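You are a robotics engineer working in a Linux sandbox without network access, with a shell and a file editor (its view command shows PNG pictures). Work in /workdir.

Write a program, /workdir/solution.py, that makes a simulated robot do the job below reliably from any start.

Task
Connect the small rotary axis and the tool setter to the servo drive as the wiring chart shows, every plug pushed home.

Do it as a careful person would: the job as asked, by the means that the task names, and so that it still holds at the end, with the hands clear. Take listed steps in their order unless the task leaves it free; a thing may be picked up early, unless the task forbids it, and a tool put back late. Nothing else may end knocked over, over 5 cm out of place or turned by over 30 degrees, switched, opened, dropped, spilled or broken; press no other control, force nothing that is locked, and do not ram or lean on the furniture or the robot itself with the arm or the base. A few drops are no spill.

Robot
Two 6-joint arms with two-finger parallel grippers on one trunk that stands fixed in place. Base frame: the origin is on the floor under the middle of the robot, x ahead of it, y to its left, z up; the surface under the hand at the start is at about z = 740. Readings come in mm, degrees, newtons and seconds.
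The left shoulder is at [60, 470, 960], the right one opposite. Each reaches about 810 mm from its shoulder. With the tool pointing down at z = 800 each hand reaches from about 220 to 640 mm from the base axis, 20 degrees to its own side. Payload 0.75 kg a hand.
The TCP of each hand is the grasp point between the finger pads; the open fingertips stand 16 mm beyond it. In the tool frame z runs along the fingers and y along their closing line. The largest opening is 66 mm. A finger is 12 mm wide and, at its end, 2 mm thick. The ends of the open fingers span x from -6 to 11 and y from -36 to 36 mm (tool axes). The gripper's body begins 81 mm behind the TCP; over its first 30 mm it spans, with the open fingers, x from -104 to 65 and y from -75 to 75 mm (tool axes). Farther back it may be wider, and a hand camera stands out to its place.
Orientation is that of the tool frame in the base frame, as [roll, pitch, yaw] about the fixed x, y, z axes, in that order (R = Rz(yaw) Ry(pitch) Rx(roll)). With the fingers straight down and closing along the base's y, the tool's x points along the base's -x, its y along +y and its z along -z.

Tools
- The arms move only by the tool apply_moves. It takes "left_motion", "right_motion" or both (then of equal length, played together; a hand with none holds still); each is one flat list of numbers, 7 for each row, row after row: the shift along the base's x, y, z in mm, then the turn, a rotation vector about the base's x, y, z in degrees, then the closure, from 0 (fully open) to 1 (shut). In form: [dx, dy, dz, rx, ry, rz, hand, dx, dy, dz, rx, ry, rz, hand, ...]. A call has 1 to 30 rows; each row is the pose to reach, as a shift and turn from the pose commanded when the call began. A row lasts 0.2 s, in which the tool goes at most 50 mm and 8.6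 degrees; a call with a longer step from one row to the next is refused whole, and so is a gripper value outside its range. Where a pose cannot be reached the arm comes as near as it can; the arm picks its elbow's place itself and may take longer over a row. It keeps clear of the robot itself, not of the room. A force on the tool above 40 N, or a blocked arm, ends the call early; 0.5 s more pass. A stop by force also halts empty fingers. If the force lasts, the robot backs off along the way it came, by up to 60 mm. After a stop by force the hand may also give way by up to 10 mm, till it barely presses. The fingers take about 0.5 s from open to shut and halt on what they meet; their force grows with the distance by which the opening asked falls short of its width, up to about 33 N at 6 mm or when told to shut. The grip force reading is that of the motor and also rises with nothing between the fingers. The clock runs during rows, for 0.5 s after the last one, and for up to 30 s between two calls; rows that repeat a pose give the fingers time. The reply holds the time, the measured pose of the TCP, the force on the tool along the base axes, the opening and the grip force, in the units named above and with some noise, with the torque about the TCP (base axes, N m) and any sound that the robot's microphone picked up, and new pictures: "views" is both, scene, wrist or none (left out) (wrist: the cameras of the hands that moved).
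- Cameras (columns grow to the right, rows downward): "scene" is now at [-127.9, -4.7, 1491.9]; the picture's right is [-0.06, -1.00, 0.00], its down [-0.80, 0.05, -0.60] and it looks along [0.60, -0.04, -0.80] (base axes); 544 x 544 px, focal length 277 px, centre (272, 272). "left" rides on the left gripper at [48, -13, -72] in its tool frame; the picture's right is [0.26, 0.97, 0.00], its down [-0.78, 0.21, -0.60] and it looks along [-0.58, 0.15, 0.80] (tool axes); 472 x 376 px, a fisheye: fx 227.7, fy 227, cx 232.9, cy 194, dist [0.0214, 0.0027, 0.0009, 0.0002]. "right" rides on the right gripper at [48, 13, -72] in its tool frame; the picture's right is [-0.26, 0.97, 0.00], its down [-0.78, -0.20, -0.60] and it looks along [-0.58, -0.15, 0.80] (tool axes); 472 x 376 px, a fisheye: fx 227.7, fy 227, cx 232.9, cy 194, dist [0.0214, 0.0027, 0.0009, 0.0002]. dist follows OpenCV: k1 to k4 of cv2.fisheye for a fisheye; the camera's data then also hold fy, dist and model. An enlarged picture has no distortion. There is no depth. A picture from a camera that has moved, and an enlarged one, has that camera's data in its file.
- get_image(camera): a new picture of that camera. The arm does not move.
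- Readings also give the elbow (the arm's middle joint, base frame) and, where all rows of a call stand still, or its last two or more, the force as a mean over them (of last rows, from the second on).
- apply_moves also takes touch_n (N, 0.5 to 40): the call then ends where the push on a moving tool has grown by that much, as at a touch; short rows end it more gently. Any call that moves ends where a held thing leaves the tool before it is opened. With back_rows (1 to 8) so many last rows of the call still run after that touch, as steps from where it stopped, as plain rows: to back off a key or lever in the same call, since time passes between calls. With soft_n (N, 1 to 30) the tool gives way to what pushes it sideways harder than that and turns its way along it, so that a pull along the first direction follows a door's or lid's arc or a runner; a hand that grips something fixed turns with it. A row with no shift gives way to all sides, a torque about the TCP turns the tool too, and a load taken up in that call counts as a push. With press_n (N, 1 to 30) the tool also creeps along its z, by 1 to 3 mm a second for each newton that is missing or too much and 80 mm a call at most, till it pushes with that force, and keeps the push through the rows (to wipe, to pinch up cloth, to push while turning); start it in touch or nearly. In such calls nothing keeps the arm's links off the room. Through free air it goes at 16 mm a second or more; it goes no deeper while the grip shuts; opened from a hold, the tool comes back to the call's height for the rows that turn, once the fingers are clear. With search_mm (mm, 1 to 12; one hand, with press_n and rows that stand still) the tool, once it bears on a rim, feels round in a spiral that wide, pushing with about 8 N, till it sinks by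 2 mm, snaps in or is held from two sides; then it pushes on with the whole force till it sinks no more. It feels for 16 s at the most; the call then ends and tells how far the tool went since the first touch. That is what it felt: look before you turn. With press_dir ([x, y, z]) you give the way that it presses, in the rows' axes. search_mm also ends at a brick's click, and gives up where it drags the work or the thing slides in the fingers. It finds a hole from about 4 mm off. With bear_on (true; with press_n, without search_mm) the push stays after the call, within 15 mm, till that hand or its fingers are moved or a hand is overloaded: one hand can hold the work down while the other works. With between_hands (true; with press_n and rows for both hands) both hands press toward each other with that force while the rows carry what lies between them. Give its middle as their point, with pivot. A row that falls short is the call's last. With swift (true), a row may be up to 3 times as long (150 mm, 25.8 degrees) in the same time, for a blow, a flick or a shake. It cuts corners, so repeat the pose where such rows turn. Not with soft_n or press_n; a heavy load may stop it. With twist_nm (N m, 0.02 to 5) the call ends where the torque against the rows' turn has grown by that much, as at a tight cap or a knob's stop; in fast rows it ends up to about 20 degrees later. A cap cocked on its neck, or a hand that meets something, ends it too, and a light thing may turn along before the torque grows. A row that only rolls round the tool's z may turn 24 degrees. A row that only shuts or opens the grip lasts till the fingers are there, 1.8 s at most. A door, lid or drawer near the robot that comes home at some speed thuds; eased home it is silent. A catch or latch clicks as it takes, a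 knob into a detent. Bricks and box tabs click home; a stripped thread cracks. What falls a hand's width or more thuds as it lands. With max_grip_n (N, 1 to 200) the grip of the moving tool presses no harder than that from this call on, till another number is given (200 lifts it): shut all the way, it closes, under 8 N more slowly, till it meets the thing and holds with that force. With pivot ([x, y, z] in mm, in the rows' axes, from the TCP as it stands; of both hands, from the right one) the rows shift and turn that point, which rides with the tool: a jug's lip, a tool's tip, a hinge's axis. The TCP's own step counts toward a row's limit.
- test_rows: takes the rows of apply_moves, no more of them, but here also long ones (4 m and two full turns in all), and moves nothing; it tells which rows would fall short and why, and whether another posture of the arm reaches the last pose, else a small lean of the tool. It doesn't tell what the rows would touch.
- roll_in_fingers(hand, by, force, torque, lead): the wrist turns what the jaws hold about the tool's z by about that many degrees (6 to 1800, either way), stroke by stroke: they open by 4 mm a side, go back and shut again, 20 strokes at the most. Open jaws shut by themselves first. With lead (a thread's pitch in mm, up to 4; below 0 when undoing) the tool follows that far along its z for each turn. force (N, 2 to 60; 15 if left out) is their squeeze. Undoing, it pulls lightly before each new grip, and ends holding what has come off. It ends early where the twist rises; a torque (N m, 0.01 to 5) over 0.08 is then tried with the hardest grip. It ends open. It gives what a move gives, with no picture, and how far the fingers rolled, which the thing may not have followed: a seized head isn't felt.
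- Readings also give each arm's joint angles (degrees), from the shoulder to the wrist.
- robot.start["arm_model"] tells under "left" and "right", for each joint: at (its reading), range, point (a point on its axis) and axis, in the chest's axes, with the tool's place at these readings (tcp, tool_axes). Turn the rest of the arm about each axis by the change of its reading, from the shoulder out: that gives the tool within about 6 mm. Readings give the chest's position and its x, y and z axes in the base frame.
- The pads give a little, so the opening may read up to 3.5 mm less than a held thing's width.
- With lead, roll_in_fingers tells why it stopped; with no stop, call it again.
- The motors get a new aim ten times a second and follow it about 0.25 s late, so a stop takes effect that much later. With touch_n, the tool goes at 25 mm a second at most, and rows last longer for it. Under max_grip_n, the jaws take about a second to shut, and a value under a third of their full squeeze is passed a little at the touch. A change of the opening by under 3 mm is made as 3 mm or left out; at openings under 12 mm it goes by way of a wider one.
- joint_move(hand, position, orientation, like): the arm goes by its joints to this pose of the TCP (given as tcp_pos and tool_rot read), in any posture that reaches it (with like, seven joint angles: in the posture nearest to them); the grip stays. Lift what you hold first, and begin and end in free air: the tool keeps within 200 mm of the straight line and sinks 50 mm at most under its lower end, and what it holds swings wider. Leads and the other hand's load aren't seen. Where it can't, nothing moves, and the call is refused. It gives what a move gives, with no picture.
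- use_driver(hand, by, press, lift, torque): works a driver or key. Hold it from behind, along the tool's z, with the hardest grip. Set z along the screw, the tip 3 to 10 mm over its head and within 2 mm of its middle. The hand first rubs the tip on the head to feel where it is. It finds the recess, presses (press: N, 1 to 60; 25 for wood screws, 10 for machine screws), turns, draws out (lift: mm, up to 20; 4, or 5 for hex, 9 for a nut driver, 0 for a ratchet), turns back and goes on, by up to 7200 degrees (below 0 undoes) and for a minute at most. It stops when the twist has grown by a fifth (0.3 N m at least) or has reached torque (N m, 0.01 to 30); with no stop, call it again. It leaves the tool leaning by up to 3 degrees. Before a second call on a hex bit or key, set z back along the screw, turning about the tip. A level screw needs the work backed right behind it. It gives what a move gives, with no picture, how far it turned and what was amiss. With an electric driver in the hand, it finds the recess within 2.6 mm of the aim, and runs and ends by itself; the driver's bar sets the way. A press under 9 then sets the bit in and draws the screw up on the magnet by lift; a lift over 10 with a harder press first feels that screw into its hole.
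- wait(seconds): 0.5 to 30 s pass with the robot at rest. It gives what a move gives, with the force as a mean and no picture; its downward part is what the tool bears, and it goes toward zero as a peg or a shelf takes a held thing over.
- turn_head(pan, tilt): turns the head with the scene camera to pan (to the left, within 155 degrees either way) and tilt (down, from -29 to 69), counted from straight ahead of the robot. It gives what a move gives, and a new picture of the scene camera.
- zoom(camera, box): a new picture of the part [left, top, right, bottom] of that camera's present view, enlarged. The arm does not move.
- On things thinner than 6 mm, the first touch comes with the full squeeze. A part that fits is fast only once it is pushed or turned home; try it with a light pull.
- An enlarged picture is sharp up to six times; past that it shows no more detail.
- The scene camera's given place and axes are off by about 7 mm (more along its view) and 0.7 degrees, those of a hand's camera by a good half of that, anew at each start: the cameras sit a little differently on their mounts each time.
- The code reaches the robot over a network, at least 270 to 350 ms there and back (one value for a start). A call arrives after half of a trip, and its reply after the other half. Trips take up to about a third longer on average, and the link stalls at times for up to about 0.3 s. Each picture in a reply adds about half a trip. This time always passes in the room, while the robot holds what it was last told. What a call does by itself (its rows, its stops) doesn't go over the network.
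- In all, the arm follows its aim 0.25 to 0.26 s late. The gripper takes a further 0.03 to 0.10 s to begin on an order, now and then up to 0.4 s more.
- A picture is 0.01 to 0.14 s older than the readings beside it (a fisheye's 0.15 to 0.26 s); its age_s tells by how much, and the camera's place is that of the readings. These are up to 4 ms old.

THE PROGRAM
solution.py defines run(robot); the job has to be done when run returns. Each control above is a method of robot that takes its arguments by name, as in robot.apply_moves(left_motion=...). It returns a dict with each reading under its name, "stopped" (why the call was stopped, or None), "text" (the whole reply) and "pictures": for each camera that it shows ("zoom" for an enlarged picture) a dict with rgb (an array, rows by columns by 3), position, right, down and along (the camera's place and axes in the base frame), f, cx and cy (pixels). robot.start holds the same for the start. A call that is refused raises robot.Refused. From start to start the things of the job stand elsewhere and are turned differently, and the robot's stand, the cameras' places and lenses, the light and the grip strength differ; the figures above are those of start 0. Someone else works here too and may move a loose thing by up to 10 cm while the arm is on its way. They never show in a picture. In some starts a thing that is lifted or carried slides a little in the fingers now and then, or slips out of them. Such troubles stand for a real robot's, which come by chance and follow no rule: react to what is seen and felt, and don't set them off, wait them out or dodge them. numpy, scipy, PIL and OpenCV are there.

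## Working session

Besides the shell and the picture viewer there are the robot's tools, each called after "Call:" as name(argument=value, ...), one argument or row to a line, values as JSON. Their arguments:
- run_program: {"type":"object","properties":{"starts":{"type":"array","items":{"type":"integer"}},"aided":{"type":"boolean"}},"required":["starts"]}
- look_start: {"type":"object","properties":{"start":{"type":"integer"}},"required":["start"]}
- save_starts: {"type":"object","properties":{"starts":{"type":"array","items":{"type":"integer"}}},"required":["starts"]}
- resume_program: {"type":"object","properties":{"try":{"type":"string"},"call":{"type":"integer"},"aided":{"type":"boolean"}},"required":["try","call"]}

Start 0 reads:
t: 0.0
left_tcp_pos: [343.4, 87.2, 1043.9]
left_tool_rot: [179.4, -0.5, 180.0]
left_ft_force: [-0.4, -1.0, -0.1]
left_torque: [-0.01, 0.02, 0.0]
left_finger_gap: 65.9
left_gripper_force: 0.1
left_joint angles: [53.5, 25.1, 0.0, 57.8, 0.1, 97.9, 53.4]
left_elbow: [167.9, 324.0, 1206.0]
right_tcp_pos: [316.4, -273.7, 1098.5]
right_tool_rot: [-179.7, -0.4, 180.0]
right_ft_force: [-0.6, 0.3, 0.3]
right_torque: [-0.01, 0.0, 0.0]
right_finger_gap: 65.9
right_gripper_force: 0.0
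right_joint angles: [37.4, -6.2, 0.0, 89.8, 0.0, 96.9, 37.3]
right_elbow: [80.9, -454.0, 1265.0]
chest position: [0.1, 0.1, 960.0]
chest axes: [[1.0, 0.0, 0.0], [0.0, 1.0, 0.0], [0.0, 0.0, 1.0]]
head pan, tilt: [-3.4, 52.8]
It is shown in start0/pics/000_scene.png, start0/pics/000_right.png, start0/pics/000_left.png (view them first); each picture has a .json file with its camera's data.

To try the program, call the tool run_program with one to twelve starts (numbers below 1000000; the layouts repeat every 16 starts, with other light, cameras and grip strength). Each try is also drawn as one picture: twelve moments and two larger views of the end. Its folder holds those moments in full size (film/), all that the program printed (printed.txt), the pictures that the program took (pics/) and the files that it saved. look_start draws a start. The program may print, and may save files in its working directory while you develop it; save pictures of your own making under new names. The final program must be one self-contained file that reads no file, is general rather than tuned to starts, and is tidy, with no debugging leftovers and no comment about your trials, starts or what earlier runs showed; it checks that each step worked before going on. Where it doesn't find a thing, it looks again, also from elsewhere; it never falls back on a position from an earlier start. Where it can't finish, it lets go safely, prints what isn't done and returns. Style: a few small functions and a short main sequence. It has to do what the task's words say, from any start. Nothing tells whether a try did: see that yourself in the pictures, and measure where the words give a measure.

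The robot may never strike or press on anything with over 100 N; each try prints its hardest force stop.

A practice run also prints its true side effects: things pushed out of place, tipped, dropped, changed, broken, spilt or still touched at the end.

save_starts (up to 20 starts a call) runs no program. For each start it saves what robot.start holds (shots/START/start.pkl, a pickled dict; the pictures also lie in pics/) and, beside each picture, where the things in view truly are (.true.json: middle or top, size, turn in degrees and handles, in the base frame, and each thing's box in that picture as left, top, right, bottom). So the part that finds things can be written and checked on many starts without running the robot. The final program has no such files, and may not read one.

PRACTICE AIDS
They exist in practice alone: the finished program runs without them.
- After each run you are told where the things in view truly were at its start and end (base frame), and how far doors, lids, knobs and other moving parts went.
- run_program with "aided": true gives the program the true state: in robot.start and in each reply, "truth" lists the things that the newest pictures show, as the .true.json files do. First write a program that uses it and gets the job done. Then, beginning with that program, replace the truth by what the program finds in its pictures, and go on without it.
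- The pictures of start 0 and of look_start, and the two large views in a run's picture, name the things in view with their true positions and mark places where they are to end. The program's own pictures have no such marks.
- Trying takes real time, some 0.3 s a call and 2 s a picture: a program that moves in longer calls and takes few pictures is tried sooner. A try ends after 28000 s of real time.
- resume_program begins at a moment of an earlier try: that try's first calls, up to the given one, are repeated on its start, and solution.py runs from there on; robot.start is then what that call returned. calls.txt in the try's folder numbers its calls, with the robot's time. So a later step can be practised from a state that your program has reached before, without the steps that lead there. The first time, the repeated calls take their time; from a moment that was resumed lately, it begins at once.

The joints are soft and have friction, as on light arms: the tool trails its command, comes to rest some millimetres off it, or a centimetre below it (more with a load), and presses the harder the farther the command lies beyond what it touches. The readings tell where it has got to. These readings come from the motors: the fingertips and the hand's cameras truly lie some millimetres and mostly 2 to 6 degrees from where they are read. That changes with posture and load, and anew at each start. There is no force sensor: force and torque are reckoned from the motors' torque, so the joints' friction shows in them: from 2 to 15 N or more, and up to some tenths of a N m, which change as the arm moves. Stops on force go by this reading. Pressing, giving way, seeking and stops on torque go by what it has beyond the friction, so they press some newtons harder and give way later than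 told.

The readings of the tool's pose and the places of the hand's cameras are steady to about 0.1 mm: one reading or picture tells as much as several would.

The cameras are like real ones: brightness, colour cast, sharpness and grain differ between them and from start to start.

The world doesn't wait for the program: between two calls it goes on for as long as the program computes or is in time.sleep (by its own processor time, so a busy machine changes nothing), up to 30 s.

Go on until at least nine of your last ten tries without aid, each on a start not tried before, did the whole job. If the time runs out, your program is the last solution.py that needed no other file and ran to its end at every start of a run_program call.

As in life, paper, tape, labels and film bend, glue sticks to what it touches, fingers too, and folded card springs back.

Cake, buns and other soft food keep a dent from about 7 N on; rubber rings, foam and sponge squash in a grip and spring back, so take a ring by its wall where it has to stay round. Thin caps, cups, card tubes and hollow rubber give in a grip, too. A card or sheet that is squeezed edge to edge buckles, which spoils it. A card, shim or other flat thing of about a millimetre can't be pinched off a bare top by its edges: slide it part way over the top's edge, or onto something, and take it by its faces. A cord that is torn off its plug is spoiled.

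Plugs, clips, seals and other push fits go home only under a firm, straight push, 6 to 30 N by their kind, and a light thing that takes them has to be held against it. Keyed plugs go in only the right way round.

```bash
cd /workdir; ls -laR . | head -50; cat start0/pics/*.json; nproc; python3 -c "import cv2, numpy, scipy; print(cv2.__version__, numpy.__version__, scipy.__version__)"
```

```text
.:
total 16
drwxr-xr-x  4 agent agent 4096 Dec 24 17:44 .
drwxr-xr-x 22 root  root  4096 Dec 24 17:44 ..
drwxr-xr-x  2 agent agent 4096 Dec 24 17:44 pics
drwxr-xr-x  3 agent agent 4096 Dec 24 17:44 start0

./pics:
total 8
drwxr-xr-x 2 agent agent 4096 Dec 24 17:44 .
drwxr-xr-x 4 agent agent 4096 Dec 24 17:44 ..

./start0:
total 12
drwxr-xr-x 3 agent agent 4096 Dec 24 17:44 .
drwxr-xr-x 4 agent agent 4096 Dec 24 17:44 ..
drwxr-xr-x 2 agent agent 4096 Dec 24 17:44 pics

./start0/pics:
total 948
drwxr-xr-x 2 agent agent   4096 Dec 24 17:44 .
drwxr-xr-x 3 agent agent   4096 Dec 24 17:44 ..
-rw-r--r-- 1 agent agent    270 Jan  1  1970 000_left.json
-rw-r--r-- 1 agent agent 259409 Jan  1  1970 000_left.png
-rw-r--r-- 1 agent agent    273 Jan  1  1970 000_right.json
-rw-r--r-- 1 agent agent 273843 Jan  1  1970 000_right.png
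-rw-r--r-- 1 agent agent    197 Jan  1  1970 000_scene.json
-rw-r--r-- 1 agent agent 411280 Jan  1  1970 000_scene.png
{"position": [296.0, 73.6, 1116.5], "right": [-0.2556, 0.9668, 0.0107], "down": [0.7808, 0.1999, 0.5919], "along": [0.5701, 0.1596, -0.8059], "f": 227.7, "cx": 232.9, "cy": 194.0, "fy": 227.0, "dist": [0.0214, 0.0027, 0.0009, 0.0002], "model": "fisheye", "age_s": 0.162}{"position": [267.7, -261.2, 1171.7], "right": [0.2547, 0.967, -0.0087], "down": [0.7802, -0.2002, 0.5927], "along": [0.5714, -0.1578, -0.8054], "f": 227.7, "cx": 232.9, "cy": 194.0, "fy": 227.0, "dist": [0.0214, 0.0027, 0.0009, 0.0002], "model": "fisheye", "age_s": 0.226}{"position": [-127.9, -4.7, 1491.9], "right": [-0.0588, -0.9983, 0.0], "down": [-0.7955, 0.0468, -0.6042], "along": [0.6031, -0.0355, -0.7968], "f": 277.3, "cx": 272.0, "cy": 272.0, "age_s": 0.053}2
4.12.0 2.3.5 1.16.1
```

View /workdir/start0/pics/000_scene.png

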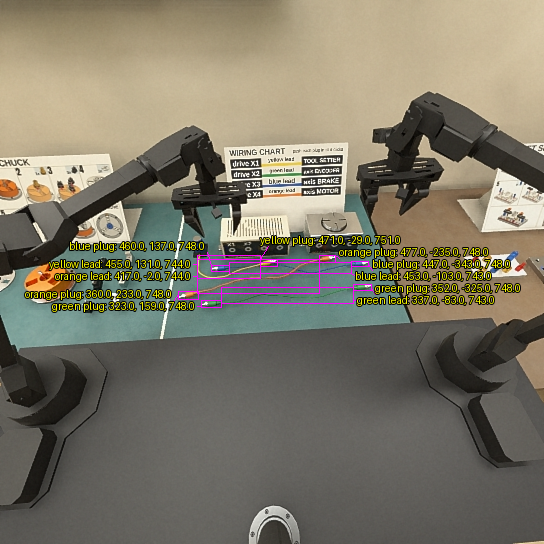

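View /workdir/start0/pics/000_left.png

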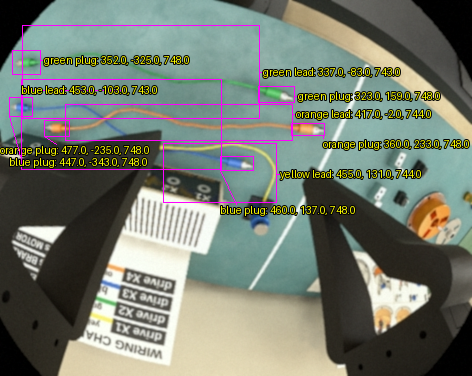

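View /workdir/start0/pics/000_right.png

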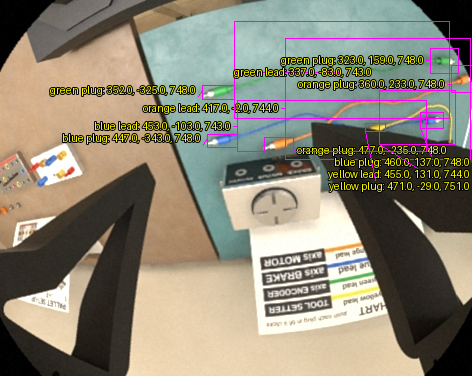

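Call:
save_starts(
  starts=[0,1,2,3,4,5,6,7,8,9,10,11,12,13,14,15],
)

```text
shots/0: start.pkl, pics/000_scene.true.json, pics/000_right.true.json, pics/000_left.true.json
shots/1: start.pkl, pics/000_scene.true.json, pics/000_right.true.json, pics/000_left.true.json
shots/2: start.pkl, pics/000_scene.true.json, pics/000_right.true.json, pics/000_left.true.json
shots/3: start.pkl, pics/000_scene.true.json, pics/000_right.true.json, pics/000_left.true.json
shots/4: start.pkl, pics/000_scene.true.json, pics/000_right.true.json, pics/000_left.true.json
shots/5: start.pkl, pics/000_scene.true.json, pics/000_right.true.json, pics/000_left.true.json
shots/6: start.pkl, pics/000_scene.true.json, pics/000_right.true.json, pics/000_left.true.json
shots/7: start.pkl, pics/000_scene.true.json, pics/000_right.true.json, pics/000_left.true.json
shots/8: start.pkl, pics/000_scene.true.json, pics/000_right.true.json, pics/000_left.true.json
shots/9: start.pkl, pics/000_scene.true.json, pics/000_right.true.json, pics/000_left.true.json
shots/10: start.pkl, pics/000_scene.true.json, pics/000_right.true.json, pics/000_left.true.json
shots/11: start.pkl, pics/000_scene.true.json, pics/000_right.true.json, pics/000_left.true.json
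shots/12: start.pkl, pics/000_scene.true.json, pics/000_right.true.json, pics/000_left.true.json
shots/13: start.pkl, pics/000_scene.true.json, pics/000_right.true.json, pics/000_left.true.json
shots/14: start.pkl, pics/000_scene.true.json, pics/000_right.true.json, pics/000_left.true.json
shots/15: start.pkl, pics/000_scene.true.json, pics/000_right.true.json, pics/000_left.true.json
```

```bash
cd /workdir; ls -R shots/0; cat shots/0/pics/000_scene.true.json; echo; python3 -c "
import pickle
d=pickle.load(open('shots/0/start.pkl','rb'))
for k,v in d.items():
    if k=='pictures':
        for kk,vv in v.items(): print(kk,{a:(b.shape if a=='rgb' else b) for a,b in vv.items()})
    else: print(k,':',v)
"
```

```text
shots/0:
pics
start.pkl

shots/0/pics:
000_left.json
000_left.png
000_left.true.json
000_right.json
000_right.png
000_right.true.json
000_scene.json
000_scene.png
000_scene.true.json
{"time_s": 0.0, "things": [{"name": "orange lead", "centre": [417.0, -2.0, 744.0], "corners": [[367.0, 206.0, 748.0], [473.0, -206.0, 748.0], [473.0, -206.0, 748.0], [367.0, 206.0, 748.0]], "top_z": 748.0, "box": [197, 259, 319, 293]}, {"name": "orange plug", "centre": [360.0, 233.0, 748.0], "size": [17.0, 17.0, 57.0], "yaw": 15.0, "tilt": 90, "foot_top_z": [738.0, 759.0], "box": [178, 291, 198, 299]}, {"name": "orange plug", "centre": [477.0, -235.0, 748.0], "size": [17.0, 17.0, 57.0], "yaw": 8.0, "tilt": 90, "foot_top_z": [738.0, 759.0], "box": [319, 255, 335, 262]}, {"name": "green lead", "centre": [337.0, -83.0, 743.0], "corners": [[325.0, 130.0, 748.0], [350.0, -297.0, 748.0], [350.0, -297.0, 748.0], [325.0, 130.0, 748.0]], "top_z": 748.0, "box": [221, 287, 353, 303]}, {"name": "green plug", "centre": [323.0, 159.0, 748.0], "size": [17.0, 17.0, 57.0], "yaw": 3.0, "tilt": 90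, "foot_top_z": [738.0, 759.0], "box": [201, 300, 221, 307]}, {"name": "green plug", "centre": [352.0, -325.0, 748.0], "size": [17.0, 17.0, 57.0], "yaw": 3.0, "tilt": 90, "foot_top_z": [738.0, 759.0], "box": [353, 284, 371, 290]}, {"name": "blue lead", "centre": [453.0, -103.0, 743.0], "corners": [[446.0, -314.0, 748.0], [446.0, -314.0, 748.0], [462.0, 108.0, 748.0], [462.0, 108.0, 748.0]], "top_z": 748.0, "box": [229, 262, 351, 273]}, {"name": "blue plug", "centre": [460.0, 137.0, 748.0], "size": [17.0, 17.0, 57.0], "yaw": 3.0, "tilt": 90, "foot_top_z": [738.0, 759.0], "box": [211, 265, 229, 271]}, {"name": "blue plug", "centre": [447.0, -343.0, 748.0], "size": [17.0, 17.0, 57.0], "yaw": 2.0, "tilt": 90, "foot_top_z": [738.0, 759.0], "box": [351, 261, 368, 266]}, {"name": "yellow lead", "centre": [455.0, 131.0, 744.0], "corners": [[468.0, -1.0, 747.0], [468.0, -1.0, 747.0], [520.0, 210.0, 755.0], [455.0, 208.0, 742.0]], "top_z": 755.0, "box": [197, 255, 260, 278]}, {"name": "yellow plug", "centre": [471.0, -29.0, 751.0], "size": [17.0, 17.0, 57.0], "yaw": 66.0, "tilt": 96, "foot_top_z": [738.0, 763.0], "box": [260, 259, 277, 266]}]}
stopped : None
text : t: 0.0
left_tcp_pos: [343.4, 87.2, 1043.9]
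left_tool_rot: [179.4, -0.5, 180.0]
left_ft_force: [-0.4, -1.0, -0.1]
left_torque: [-0.01, 0.02, 0.0]
left_finger_gap: 65.9
left_gripper_force: 0.1
left_joint angles: [53.5, 25.1, 0.0, 57.8, 0.1, 97.9, 53.4]
left_elbow: [167.9, 324.0, 1206.0]
right_tcp_pos: [316.4, -273.7, 1098.5]
right_tool_rot: [-179.7, -0.4, 180.0]
right_ft_force: [-0.6, 0.3, 0.3]
right_torque: [-0.01, 0.0, 0.0]
right_finger_gap: 65.9
right_gripper_force: 0.0
right_joint angles: [37.4, -6.2, 0.0, 89.8, 0.0, 96.9, 37.3]
right_elbow: [80.9, -454.0, 1265.0]
chest position: [0.1, 0.1, 960.0]
chest axes: [[1.0, 0.0, 0.0], [0.0, 1.0, 0.0], [0.0, 0.0, 1.0]]
head pan, tilt: [-3.4, 52.8]
t : 0.0
left_tcp_pos : [343.4, 87.2, 1043.9]
left_tool_rot : [179.4, -0.5, 180.0]
left_ft_force : [-0.4, -1.0, -0.1]
left_torque : [-0.01, 0.02, 0.0]
left_finger_gap : 65.9
left_gripper_force : 0.1
left_joint angles : [53.5, 25.1, 0.0, 57.8, 0.1, 97.9, 53.4]
left_elbow : [167.9, 324.0, 1206.0]
right_tcp_pos : [316.4, -273.7, 1098.5]
right_tool_rot : [-179.7, -0.4, 180.0]
right_ft_force : [-0.6, 0.3, 0.3]
right_torque : [-0.01, 0.0, 0.0]
right_finger_gap : 65.9
right_gripper_force : 0.0
right_joint angles : [37.4, -6.2, 0.0, 89.8, 0.0, 96.9, 37.3]
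right_elbow : [80.9, -454.0, 1265.0]
chest position : [0.1, 0.1, 960.0]
chest axes : [[1.0, 0.0, 0.0], [0.0, 1.0, 0.0], [0.0, 0.0, 1.0]]
head pan, tilt : [-3.4, 52.8]
scene {'position': array([-127.9,   -4.7, 1491.9]), 'right': array([-0.0588, -0.9983,  0.    ]), 'down': array([-0.7955,  0.0468, -0.6042]), 'along': array([ 0.6031, -0.0355, -0.7968]), 'f': 277.3, 'cx': 272.0, 'cy': 272.0, 'age_s': 0.053, 'rgb': (544, 544, 3)}
right {'position': array([ 267.7, -261.2, 1171.7]), 'right': array([ 0.2547,  0.967 , -0.0087]), 'down': array([ 0.7802, -0.2002,  0.5927]), 'along': array([ 0.5714, -0.1578, -0.8054]), 'f': 227.7, 'cx': 232.9, 'cy': 194.0, 'fy': 227.0, 'dist': array([0.0214, 0.0027, 0.0009, 0.0002]), 'model': 'fisheye', 'age_s': 0.226, 'rgb': (376, 472, 3)}
left {'position': array([ 296. ,   73.6, 1116.5]), 'right': array([-0.2556,  0.9668,  0.0107]), 'down': array([0.7808, 0.1999, 0.5919]), 'along': array([ 0.5701,  0.1596, -0.8059]), 'f': 227.7, 'cx': 232.9, 'cy': 194.0, 'fy': 227.0, 'dist': array([0.0214, 0.0027, 0.0009, 0.0002]), 'model': 'fisheye', 'age_s': 0.162, 'rgb': (376, 472, 3)}
arm_model : {'left': {'at': [53.47, 25.08, 0.0, 57.84, 0.06, 97.86, 53.4], 'range': [[-175.0, 175.0], [-104.0, 70.0], [0.0, 0.0], [2.0, 178.0], [-175.0, 175.0], [-105.0, 126.0], [-175.0, 175.0]], 'point': [[60.0, 470.0, -48.0], [60.0, 470.0, 0.0], [60.0, 470.0, 0.0], [167.8, 324.5, 246.5], [285.9, 165.0, 271.2], [345.0, 85.3, 283.5], [344.0, 86.3, 178.8]], 'axis': [[0.0, 0.0, -1.0], [0.8036, 0.5952, 0.0], [0.0, 0.0, 0.0], [0.8036, 0.5952, 0.0], [-0.5906, 0.7974, -0.1234], [0.8037, 0.5951, -0.001], [0.0088, -0.0102, 0.9999]], 'slides': [False, False, False, False, False, False, False], 'tcp': [343.3, 87.3, 83.8], 'tool_axes': [[-1.0, 0.0005, 0.008], [0.0006, 0.9999, 0.0102], [-0.008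, 0.0102, -0.9999]]}, 'right': {'at': [37.42, -6.24, 0.0, 89.82, -0.02, 96.94, 37.32], 'range': [[-175.0, 175.0], [-104.0, 70.0], [0.0, 0.0], [2.0, 178.0], [-175.0, 175.0], [-105.0, 126.0], [-175.0, 175.0]], 'point': [[60.0, -470.0, -48.1], [60.0, -470.0, 0.0], [60.0, -470.0, 0.0], [81.1, -453.9, 304.7], [239.0, -333.1, 327.1], [317.9, -272.7, 338.2], [317.1, -273.3, 233.5]], 'axis': [[0.0, 0.0, 1.0], [-0.6076, 0.7942, 0.0], [0.0, 0.0, 0.0], [-0.6076, 0.7942, 0.0], [0.7892, 0.6038, 0.1118], [-0.6076, 0.7942, -0.0004], [-0.007, -0.0058, -1.0]], 'slides': [False, False, False, False, False, False, False], 'tcp': [316.6, -273.9, 138.5], 'tool_axes': [[-1.0, -0.0008, 0.0062], [-0.0009, 1.0, -0.0058], [-0.0062, -0.0058, -1.0]]}}
```

```bash
cd /workdir; mkdir -p dev; cat > dev/mont.py <<'E'
import pickle,cv2,numpy as np
for b in range(2):
    ims=[]
    for s in range(b*8,b*8+8):
        d=pickle.load(open(f'shots/{s}/start.pkl','rb'))
        im=d['pictures']['scene']['rgb'][100:340,100:460,::-1]
        im=cv2.resize(im,None,fx=2.4,fy=2.0*1.2,interpolation=cv2.INTER_CUBIC)
        cv2.putText(im,str(s),(10,30),0,1,(0,0,255),2)
        ims.append(im)
    cv2.imwrite(f'dev/m{b}.png',np.vstack([np.hstack(ims[i:i+2]) for i in range(0,8,2)]))
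E
python3 dev/mont.py
python3 -c "
import json,pickle
for s in range(16):
    d=pickle.load(open(f'shots/{s}/start.pkl','rb'))
    print(s,d['left_tcp_pos'],d['right_tcp_pos'],d['head pan, tilt'],d['chest position'],d['pictures']['scene']['position'],d['pictures']['scene']['f'])
    for t in json.load(open(f'shots/{s}/pics/000_scene.true.json'))['things']:
        if 'plug' in t['name']: print('   ',t['name'],t['centre'],t.get('size'),t.get('yaw'),t.get('tilt'))
        elif 'lead' not in t['name']: print(t)
"
```

```text
0 [343.4, 87.2, 1043.9] [316.4, -273.7, 1098.5] [-3.4, 52.8] [0.1, 0.1, 960.0] [-127.9   -4.7 1491.9] 277.3
    orange plug [360.0, 233.0, 748.0] [17.0, 17.0, 57.0] 15.0 90
    orange plug [477.0, -235.0, 748.0] [17.0, 17.0, 57.0] 8.0 90
    green plug [323.0, 159.0, 748.0] [17.0, 17.0, 57.0] 3.0 90
    green plug [352.0, -325.0, 748.0] [17.0, 17.0, 57.0] 3.0 90
    blue plug [460.0, 137.0, 748.0] [17.0, 17.0, 57.0] 3.0 90
    blue plug [447.0, -343.0, 748.0] [17.0, 17.0, 57.0] 2.0 90
    yellow plug [471.0, -29.0, 751.0] [17.0, 17.0, 57.0] 66.0 96
1 [375.8, 184.9, 1013.6] [270.4, -104.9, 1076.7] [16.2, 50.2] [0.0, 0.1, 960.0] [-128.2   22.8 1495.6] 223.3
    orange plug [234.0, 265.0, 748.0] [17.0, 17.0, 57.0] 0.0 90
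    orange plug [237.0, -220.0, 748.0] [17.0, 17.0, 57.0] 0.0 90
    green plug [271.0, 351.0, 748.0] [17.0, 17.0, 57.0] 1.0 90
    green plug [280.0, -134.0, 748.0] [17.0, 17.0, 57.0] 1.0 90
    blue plug [384.0, 373.0, 748.0] [17.0, 17.0, 57.0] 0.0 90
    blue plug [382.0, -112.0, 748.0] [17.0, 17.0, 57.0] 0.0 90
    yellow plug [389.0, 87.0, 748.0] [17.0, 17.0, 57.0] -2.0 90
{'name': 'wiring chart', 'centre': [675.0, -5.0, 873.0], 'size': [420.0, 193.0, 265.0], 'yaw': -86.0, 'tilt': 0, 'foot_top_z': [740.0, 1005.0], 'box': [280, 187, 389, 265]}
{'name': 'stepped top jaw', 'centre': [378.0, 545.0, 760.0], 'size': [40.0, 18.0, 40.0], 'yaw': -4.0, 'tilt': 0, 'foot_top_z': [740.0, 780.0], 'box': [185, 262, 195, 275]}
2 [334.1, 116.7, 992.0] [261.3, -125.7, 1097.9] [2.6, 49.2] [-0.1, -0.1, 960.1] [-124.     3.8 1496.9] 279.1
    orange plug [276.0, 355.0, 748.0] [17.0, 17.0, 57.0] 12.0 90
    orange plug [377.0, -119.0, 748.0] [17.0, 17.0, 57.0] 12.0 90
    green plug [272.0, 210.0, 748.0] [17.0, 17.0, 57.0] -3.0 90
    green plug [250.0, -275.0, 748.0] [17.0, 17.0, 57.0] -3.0 90
    blue plug [416.0, 194.0, 748.0] [17.0, 17.0, 57.0] 1.0 90
    blue plug [421.0, -291.0, 748.0] [17.0, 17.0, 57.0] 1.0 90
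    yellow plug [400.0, 91.0, 748.0] [17.0, 17.0, 57.0] -1.0 90
{'name': 'wiring chart', 'centre': [672.0, 58.0, 873.0], 'size': [420.0, 193.0, 265.0], 'yaw': -90.0, 'tilt': 0, 'foot_top_z': [740.0, 1005.0], 'box': [204, 174, 331, 264]}
3 [315.0, 161.0, 1055.7] [261.8, -124.9, 1086.8] [-5.4, 45.7] [0.1, -0.0, 960.0] [-120.9   -8.2 1502.2] 243.7
    orange plug [304.0, 280.0, 748.0] [17.0, 17.0, 57.0] -1.0 90
    orange plug [298.0, -205.0, 748.0] [17.0, 17.0, 57.0] -1.0 90
    green plug [361.0, 262.0, 748.0] [17.0, 17.0, 57.0] 3.0 90
    green plug [388.0, -223.0, 748.0] [17.0, 17.0, 57.0] 3.0 90
    blue plug [452.0, 303.0, 748.0] [17.0, 17.0, 57.0] 0.0 90
    blue plug [455.0, -182.0, 748.0] [17.0, 17.0, 57.0] 0.0 90
    yellow plug [478.0, 50.0, 748.0] [17.0, 17.0, 57.0] -3.0 90
4 [353.8, 224.0, 1042.0] [329.0, -130.8, 992.6] [4.3, 46.3] [0.0, -0.1, 959.9] [-121.3    6.4 1501.2] 247.1
    orange plug [339.0, 270.0, 749.0] [17.0, 17.0, 57.0] -6.0 90
    orange plug [333.0, -210.0, 748.0] [17.0, 17.0, 57.0] 0.0 90
    green plug [300.0, 369.0, 748.0] [17.0, 17.0, 57.0] 11.0 90
    green plug [378.0, -106.0, 748.0] [17.0, 17.0, 57.0] 4.0 90
    blue plug [537.0, 246.0, 748.0] [17.0, 17.0, 57.0] -4.0 90
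    blue plug [538.0, -241.0, 748.0] [17.0, 17.0, 57.0] 0.0 90
    yellow plug [508.0, 65.0, 748.0] [17.0, 17.0, 57.0] 8.0 90
5 [332.1, 122.9, 992.2] [359.1, -215.0, 1059.5] [-5.1, 42.6] [0.1, 0.2, 960.0] [-118.2   -7.9 1506.9] 224.2
    orange plug [298.0, 314.0, 748.0] [17.0, 17.0, 57.0] -1.0 90
    orange plug [289.0, -171.0, 748.0] [17.0, 17.0, 57.0] -1.0 90
    green plug [327.0, 210.0, 748.0] [17.0, 17.0, 57.0] 13.0 90
    green plug [436.0, -262.0, 748.0] [17.0, 17.0, 57.0] 13.0 90
    blue plug [488.0, 140.0, 748.0] [17.0, 17.0, 57.0] -2.0 90
    blue plug [472.0, -345.0, 748.0] [17.0, 17.0, 57.0] -2.0 90
    yellow plug [435.0, 17.0, 748.0] [17.0, 17.0, 57.0] -4.0 90
{'name': 'wiring chart', 'centre': [728.0, -12.0, 873.0], 'size': [420.0, 193.0, 265.0], 'yaw': -87.0, 'tilt': 0, 'foot_top_z': [740.0, 1005.0], 'box': [207, 216, 303, 283]}
{'name': 'stepped top jaw', 'centre': [343.0, 495.0, 760.0], 'size': [40.0, 18.0, 40.0], 'yaw': 3.0, 'tilt': 0, 'foot_top_z': [740.0, 780.0], 'box': [119, 338, 131, 353]}
6 [323.8, 143.7, 1058.7] [334.7, -115.4, 1047.9] [4.9, 47.6] [-0.1, 0.0, 960.0] [-122.6    7.3 1499.3] 254.9
    orange plug [271.0, 294.0, 748.0] [17.0, 17.0, 57.0] -2.0 90
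    orange plug [250.0, -190.0, 748.0] [17.0, 17.0, 57.0] -2.0 90
    green plug [374.0, 355.0, 748.0] [17.0, 17.0, 57.0] 11.0 90
    green plug [467.0, -96.0, 748.0] [17.0, 17.0, 57.0] 22.0 90
    blue plug [385.0, 188.0, 748.0] [17.0, 17.0, 57.0] -18.0 90
    blue plug [472.0, -269.0, 748.0] [17.0, 17.0, 57.0] 11.0 90
    yellow plug [490.0, 102.0, 748.0] [17.0, 17.0, 57.0] 23.0 90
7 [290.0, 17.4, 1058.7] [436.5, -388.4, 1034.3] [-6.1, 58.8] [-0.0, -0.2, 960.2] [-135.1   -7.6 1484. ] 250.7
    orange plug [240.0, 139.0, 748.0] [17.0, 17.0, 57.0] 2.0 90
    orange plug [260.0, -345.0, 748.0] [17.0, 17.0, 57.0] 2.0 90
    green plug [471.0, 141.0, 748.0] [17.0, 17.0, 57.0] -5.0 90
    green plug [430.0, -343.0, 748.0] [17.0, 17.0, 57.0] -5.0 90
    blue plug [316.0, 170.0, 748.0] [17.0, 17.0, 57.0] 8.0 90
    blue plug [388.0, -310.0, 748.0] [17.0, 17.0, 57.0] 8.0 90
    yellow plug [433.0, -47.0, 748.0] [17.0, 17.0, 57.0] -1.0 90
{'name': 'locating pin', 'centre': [423.0, -727.0, 769.0], 'size': [16.0, 16.0, 48.0], 'yaw': -90.0, 'tilt': 0, 'foot_top_z': [745.0, 793.0], 'box': [445, 222, 454, 230]}
{'name': 'rest pad', 'centre': [377.0, -727.0, 761.0], 'size': [20.0, 20.0, 32.0], 'yaw': -90.0, 'tilt': 0, 'foot_top_z': [745.0, 777.0], 'box': [450, 233, 459, 241]}
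8 [319.1, 153.9, 1051.9] [269.2, -108.3, 1071.8] [7.7, 54.9] [-0.2, 0.0, 960.1] [-130.8   10.4 1489. ] 210.2
    orange plug [266.0, 363.0, 748.0] [17.0, 17.0, 57.0] 3.0 90
    orange plug [287.0, -122.0, 748.0] [17.0, 17.0, 57.0] 2.0 90
    green plug [327.0, 250.0, 748.0] [17.0, 17.0, 57.0] -9.0 90
    green plug [249.0, -225.0, 748.0] [17.0, 17.0, 57.0] -6.0 90
    blue plug [373.0, 214.0, 748.0] [17.0, 17.0, 57.0] -4.0 90
    blue plug [338.0, -270.0, 748.0] [17.0, 17.0, 57.0] -4.0 90
    yellow plug [464.0, 55.0, 748.0] [17.0, 17.0, 57.0] -6.0 90
9 [373.3, 188.7, 991.9] [275.8, -90.9, 1076.9] [6.8, 50.5] [0.1, 0.1, 959.9] [-125.9    9.6 1495.1] 276.0
    orange plug [272.0, 270.0, 748.0] [17.0, 17.0, 57.0] -3.0 90
    orange plug [250.0, -214.0, 748.0] [17.0, 17.0, 57.0] -3.0 90
    green plug [359.0, 333.0, 748.0] [17.0, 17.0, 57.0] 18.0 90
    green plug [456.0, -130.0, 748.0] [17.0, 17.0, 57.0] 12.0 90
    blue plug [407.0, 232.0, 748.0] [17.0, 17.0, 57.0] 8.0 90
    blue plug [399.0, -242.0, 748.0] [17.0, 17.0, 57.0] 0.0 90
    yellow plug [448.0, 23.0, 748.0] [17.0, 17.0, 57.0] -6.0 90
{'name': 'wiring chart', 'centre': [730.0, 70.0, 873.0], 'size': [420.0, 193.0, 265.0], 'yaw': -92.0, 'tilt': 0, 'foot_top_z': [740.0, 1005.0], 'box': [227, 161, 349, 254]}
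{'name': 'stepped top jaw', 'centre': [343.0, 545.0, 760.0], 'size': [40.0, 18.0, 40.0], 'yaw': 3.0, 'tilt': 0, 'foot_top_z': [740.0, 780.0], 'box': [121, 288, 134, 305]}
{'name': 'stepped top jaw', 'centre': [428.0, 545.0, 760.0], 'size': [40.0, 18.0, 40.0], 'yaw': -4.0, 'tilt': 0, 'foot_top_z': [740.0, 780.0], 'box': [132, 268, 145, 285]}
10 [413.9, 276.6, 1024.3] [334.7, -116.2, 1052.3] [11.1, 44.7] [0.1, -0.0, 960.2] [-121.3   16.8 1503.7] 204.0
    orange plug [389.0, 405.0, 748.0] [17.0, 17.0, 57.0] -16.0 90
    orange plug [257.0, -61.0, 748.0] [17.0, 17.0, 57.0] -15.0 90
    green plug [323.0, 318.0, 748.0] [17.0, 17.0, 57.0] 8.0 90
    green plug [321.0, -165.0, 748.0] [17.0, 17.0, 57.0] 0.0 90
    blue plug [456.0, 275.0, 748.0] [17.0, 17.0, 57.0] -9.0 90
    blue plug [381.0, -204.0, 748.0] [17.0, 17.0, 57.0] -9.0 90
    yellow plug [480.0, 96.0, 748.0] [17.0, 17.0, 57.0] 7.0 90
{'name': 'stepped top jaw', 'centre': [428.0, 595.0, 760.0], 'size': [40.0, 18.0, 40.0], 'yaw': -4.0, 'tilt': 0, 'foot_top_z': [740.0, 780.0], 'box': [170, 281, 180, 293]}
{'name': 'stepped top jaw', 'centre': [343.0, 595.0, 760.0], 'size': [40.0, 18.0, 40.0], 'yaw': 3.0, 'tilt': 0, 'foot_top_z': [740.0, 780.0], 'box': [160, 294, 170, 307]}
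{'name': 'wiring chart', 'centre': [719.0, 60.0, 873.0], 'size': [420.0, 193.0, 265.0], 'yaw': -91.0, 'tilt': 0, 'foot_top_z': [740.0, 1005.0], 'box': [252, 210, 345, 278]}
{'name': 'stepped top jaw', 'centre': [513.0, 596.0, 760.0], 'size': [40.0, 18.0, 40.0], 'yaw': 9.0, 'tilt': 0, 'foot_top_z': [740.0, 780.0], 'box': [180, 269, 187, 280]}
11 [360.3, 213.4, 1061.7] [285.0, -50.6, 1042.3] [22.0, 44.2] [0.1, -0.1, 960.1] [-125.6   32.9 1504.4] 205.7
    orange plug [340.0, 414.0, 748.0] [17.0, 17.0, 57.0] 2.0 90
    orange plug [354.0, -71.0, 748.0] [17.0, 17.0, 57.0] 2.0 90
    green plug [469.0, 407.0, 748.0] [17.0, 17.0, 57.0] 3.0 90
    green plug [497.0, -73.0, 748.0] [17.0, 17.0, 57.0] 8.0 90
    blue plug [371.0, 311.0, 748.0] [17.0, 17.0, 57.0] 16.0 90
    blue plug [503.0, -159.0, 748.0] [17.0, 17.0, 57.0] 20.0 90
    yellow plug [542.0, 116.0, 748.0] [17.0, 17.0, 57.0] 15.0 90
12 [305.0, 180.3, 1084.6] [274.0, -94.6, 1063.6] [2.7, 45.6] [-0.1, 0.0, 960.0] [-120.6    4.  1502.3] 265.2
    orange plug [239.0, 293.0, 748.0] [17.0, 17.0, 57.0] 1.0 90
    orange plug [245.0, -192.0, 748.0] [17.0, 17.0, 57.0] 1.0 90
    green plug [369.0, 396.0, 748.0] [17.0, 17.0, 57.0] -4.0 90
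    green plug [333.0, -84.0, 748.0] [17.0, 17.0, 57.0] -4.0 90
    blue plug [318.0, 307.0, 748.0] [17.0, 17.0, 57.0] 11.0 90
    blue plug [397.0, -168.0, 748.0] [17.0, 17.0, 57.0] 10.0 90
    yellow plug [482.0, 99.0, 748.0] [17.0, 17.0, 57.0] -2.0 90
13 [325.6, 138.9, 1027.0] [265.7, -115.9, 1094.2] [3.2, 42.3] [0.2, -0.1, 959.8] [-117.7    5.  1507.4] 224.8
    orange plug [367.0, 327.0, 748.0] [17.0, 17.0, 57.0] 4.0 90
    orange plug [389.0, -137.0, 748.0] [17.0, 17.0, 57.0] 5.0 90
    green plug [319.0, 336.0, 748.0] [17.0, 17.0, 57.0] -1.0 90
    green plug [310.0, -149.0, 748.0] [17.0, 17.0, 57.0] -1.0 90
    blue plug [363.0, 245.0, 748.0] [17.0, 17.0, 57.0] 0.0 90
    blue plug [350.0, -230.0, 748.0] [17.0, 17.0, 57.0] 2.0 90
    yellow plug [416.0, 75.0, 748.0] [17.0, 17.0, 57.0] 1.0 90
{'name': 'wiring chart', 'centre': [679.0, 10.0, 873.0], 'size': [420.0, 193.0, 265.0], 'yaw': -90.0, 'tilt': 0, 'foot_top_z': [740.0, 1005.0], 'box': [236, 226, 333, 295]}
14 [342.3, 91.6, 1044.6] [427.7, -325.4, 1037.1] [-8.5, 54.9] [-0.0, -0.1, 960.2] [-130.9  -11.5 1489.1] 229.6
    orange plug [339.0, 233.0, 748.0] [17.0, 17.0, 57.0] -11.0 90
    orange plug [244.0, -243.0, 748.0] [17.0, 17.0, 57.0] -11.0 90
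    green plug [409.0, 232.0, 748.0] [17.0, 17.0, 57.0] -6.0 90
    green plug [329.0, -243.0, 748.0] [17.0, 17.0, 57.0] -9.0 90
    blue plug [369.0, 124.0, 748.0] [17.0, 17.0, 57.0] -6.0 90
    blue plug [364.0, -355.0, 748.0] [17.0, 17.0, 57.0] 0.0 90
    yellow plug [435.0, -14.0, 748.0] [17.0, 17.0, 57.0] -7.0 90
{'name': 'wiring chart', 'centre': [729.0, -72.0, 873.0], 'size': [420.0, 193.0, 265.0], 'yaw': -88.0, 'tilt': 0, 'foot_top_z': [740.0, 1005.0], 'box': [199, 155, 305, 232]}
15 [302.7, 184.3, 1088.5] [267.1, -113.0, 1086.3] [9.5, 57.2] [-0.0, 0.0, 960.0] [-133.8   12.3 1486. ] 228.1
    orange plug [346.0, 307.0, 748.0] [17.0, 17.0, 57.0] -1.0 90
    orange plug [336.0, -178.0, 748.0] [17.0, 17.0, 57.0] -1.0 90
    green plug [476.0, 422.0, 748.0] [17.0, 17.0, 57.0] 4.0 90
    green plug [507.0, -61.0, 748.0] [17.0, 17.0, 57.0] 6.0 90
    blue plug [458.0, 227.0, 748.0] [17.0, 17.0, 57.0] 5.0 90
    blue plug [541.0, -242.0, 748.0] [17.0, 17.0, 57.0] 10.0 90
    yellow plug [545.0, 72.0, 748.0] [17.0, 17.0, 57.0] 0.0 90
```

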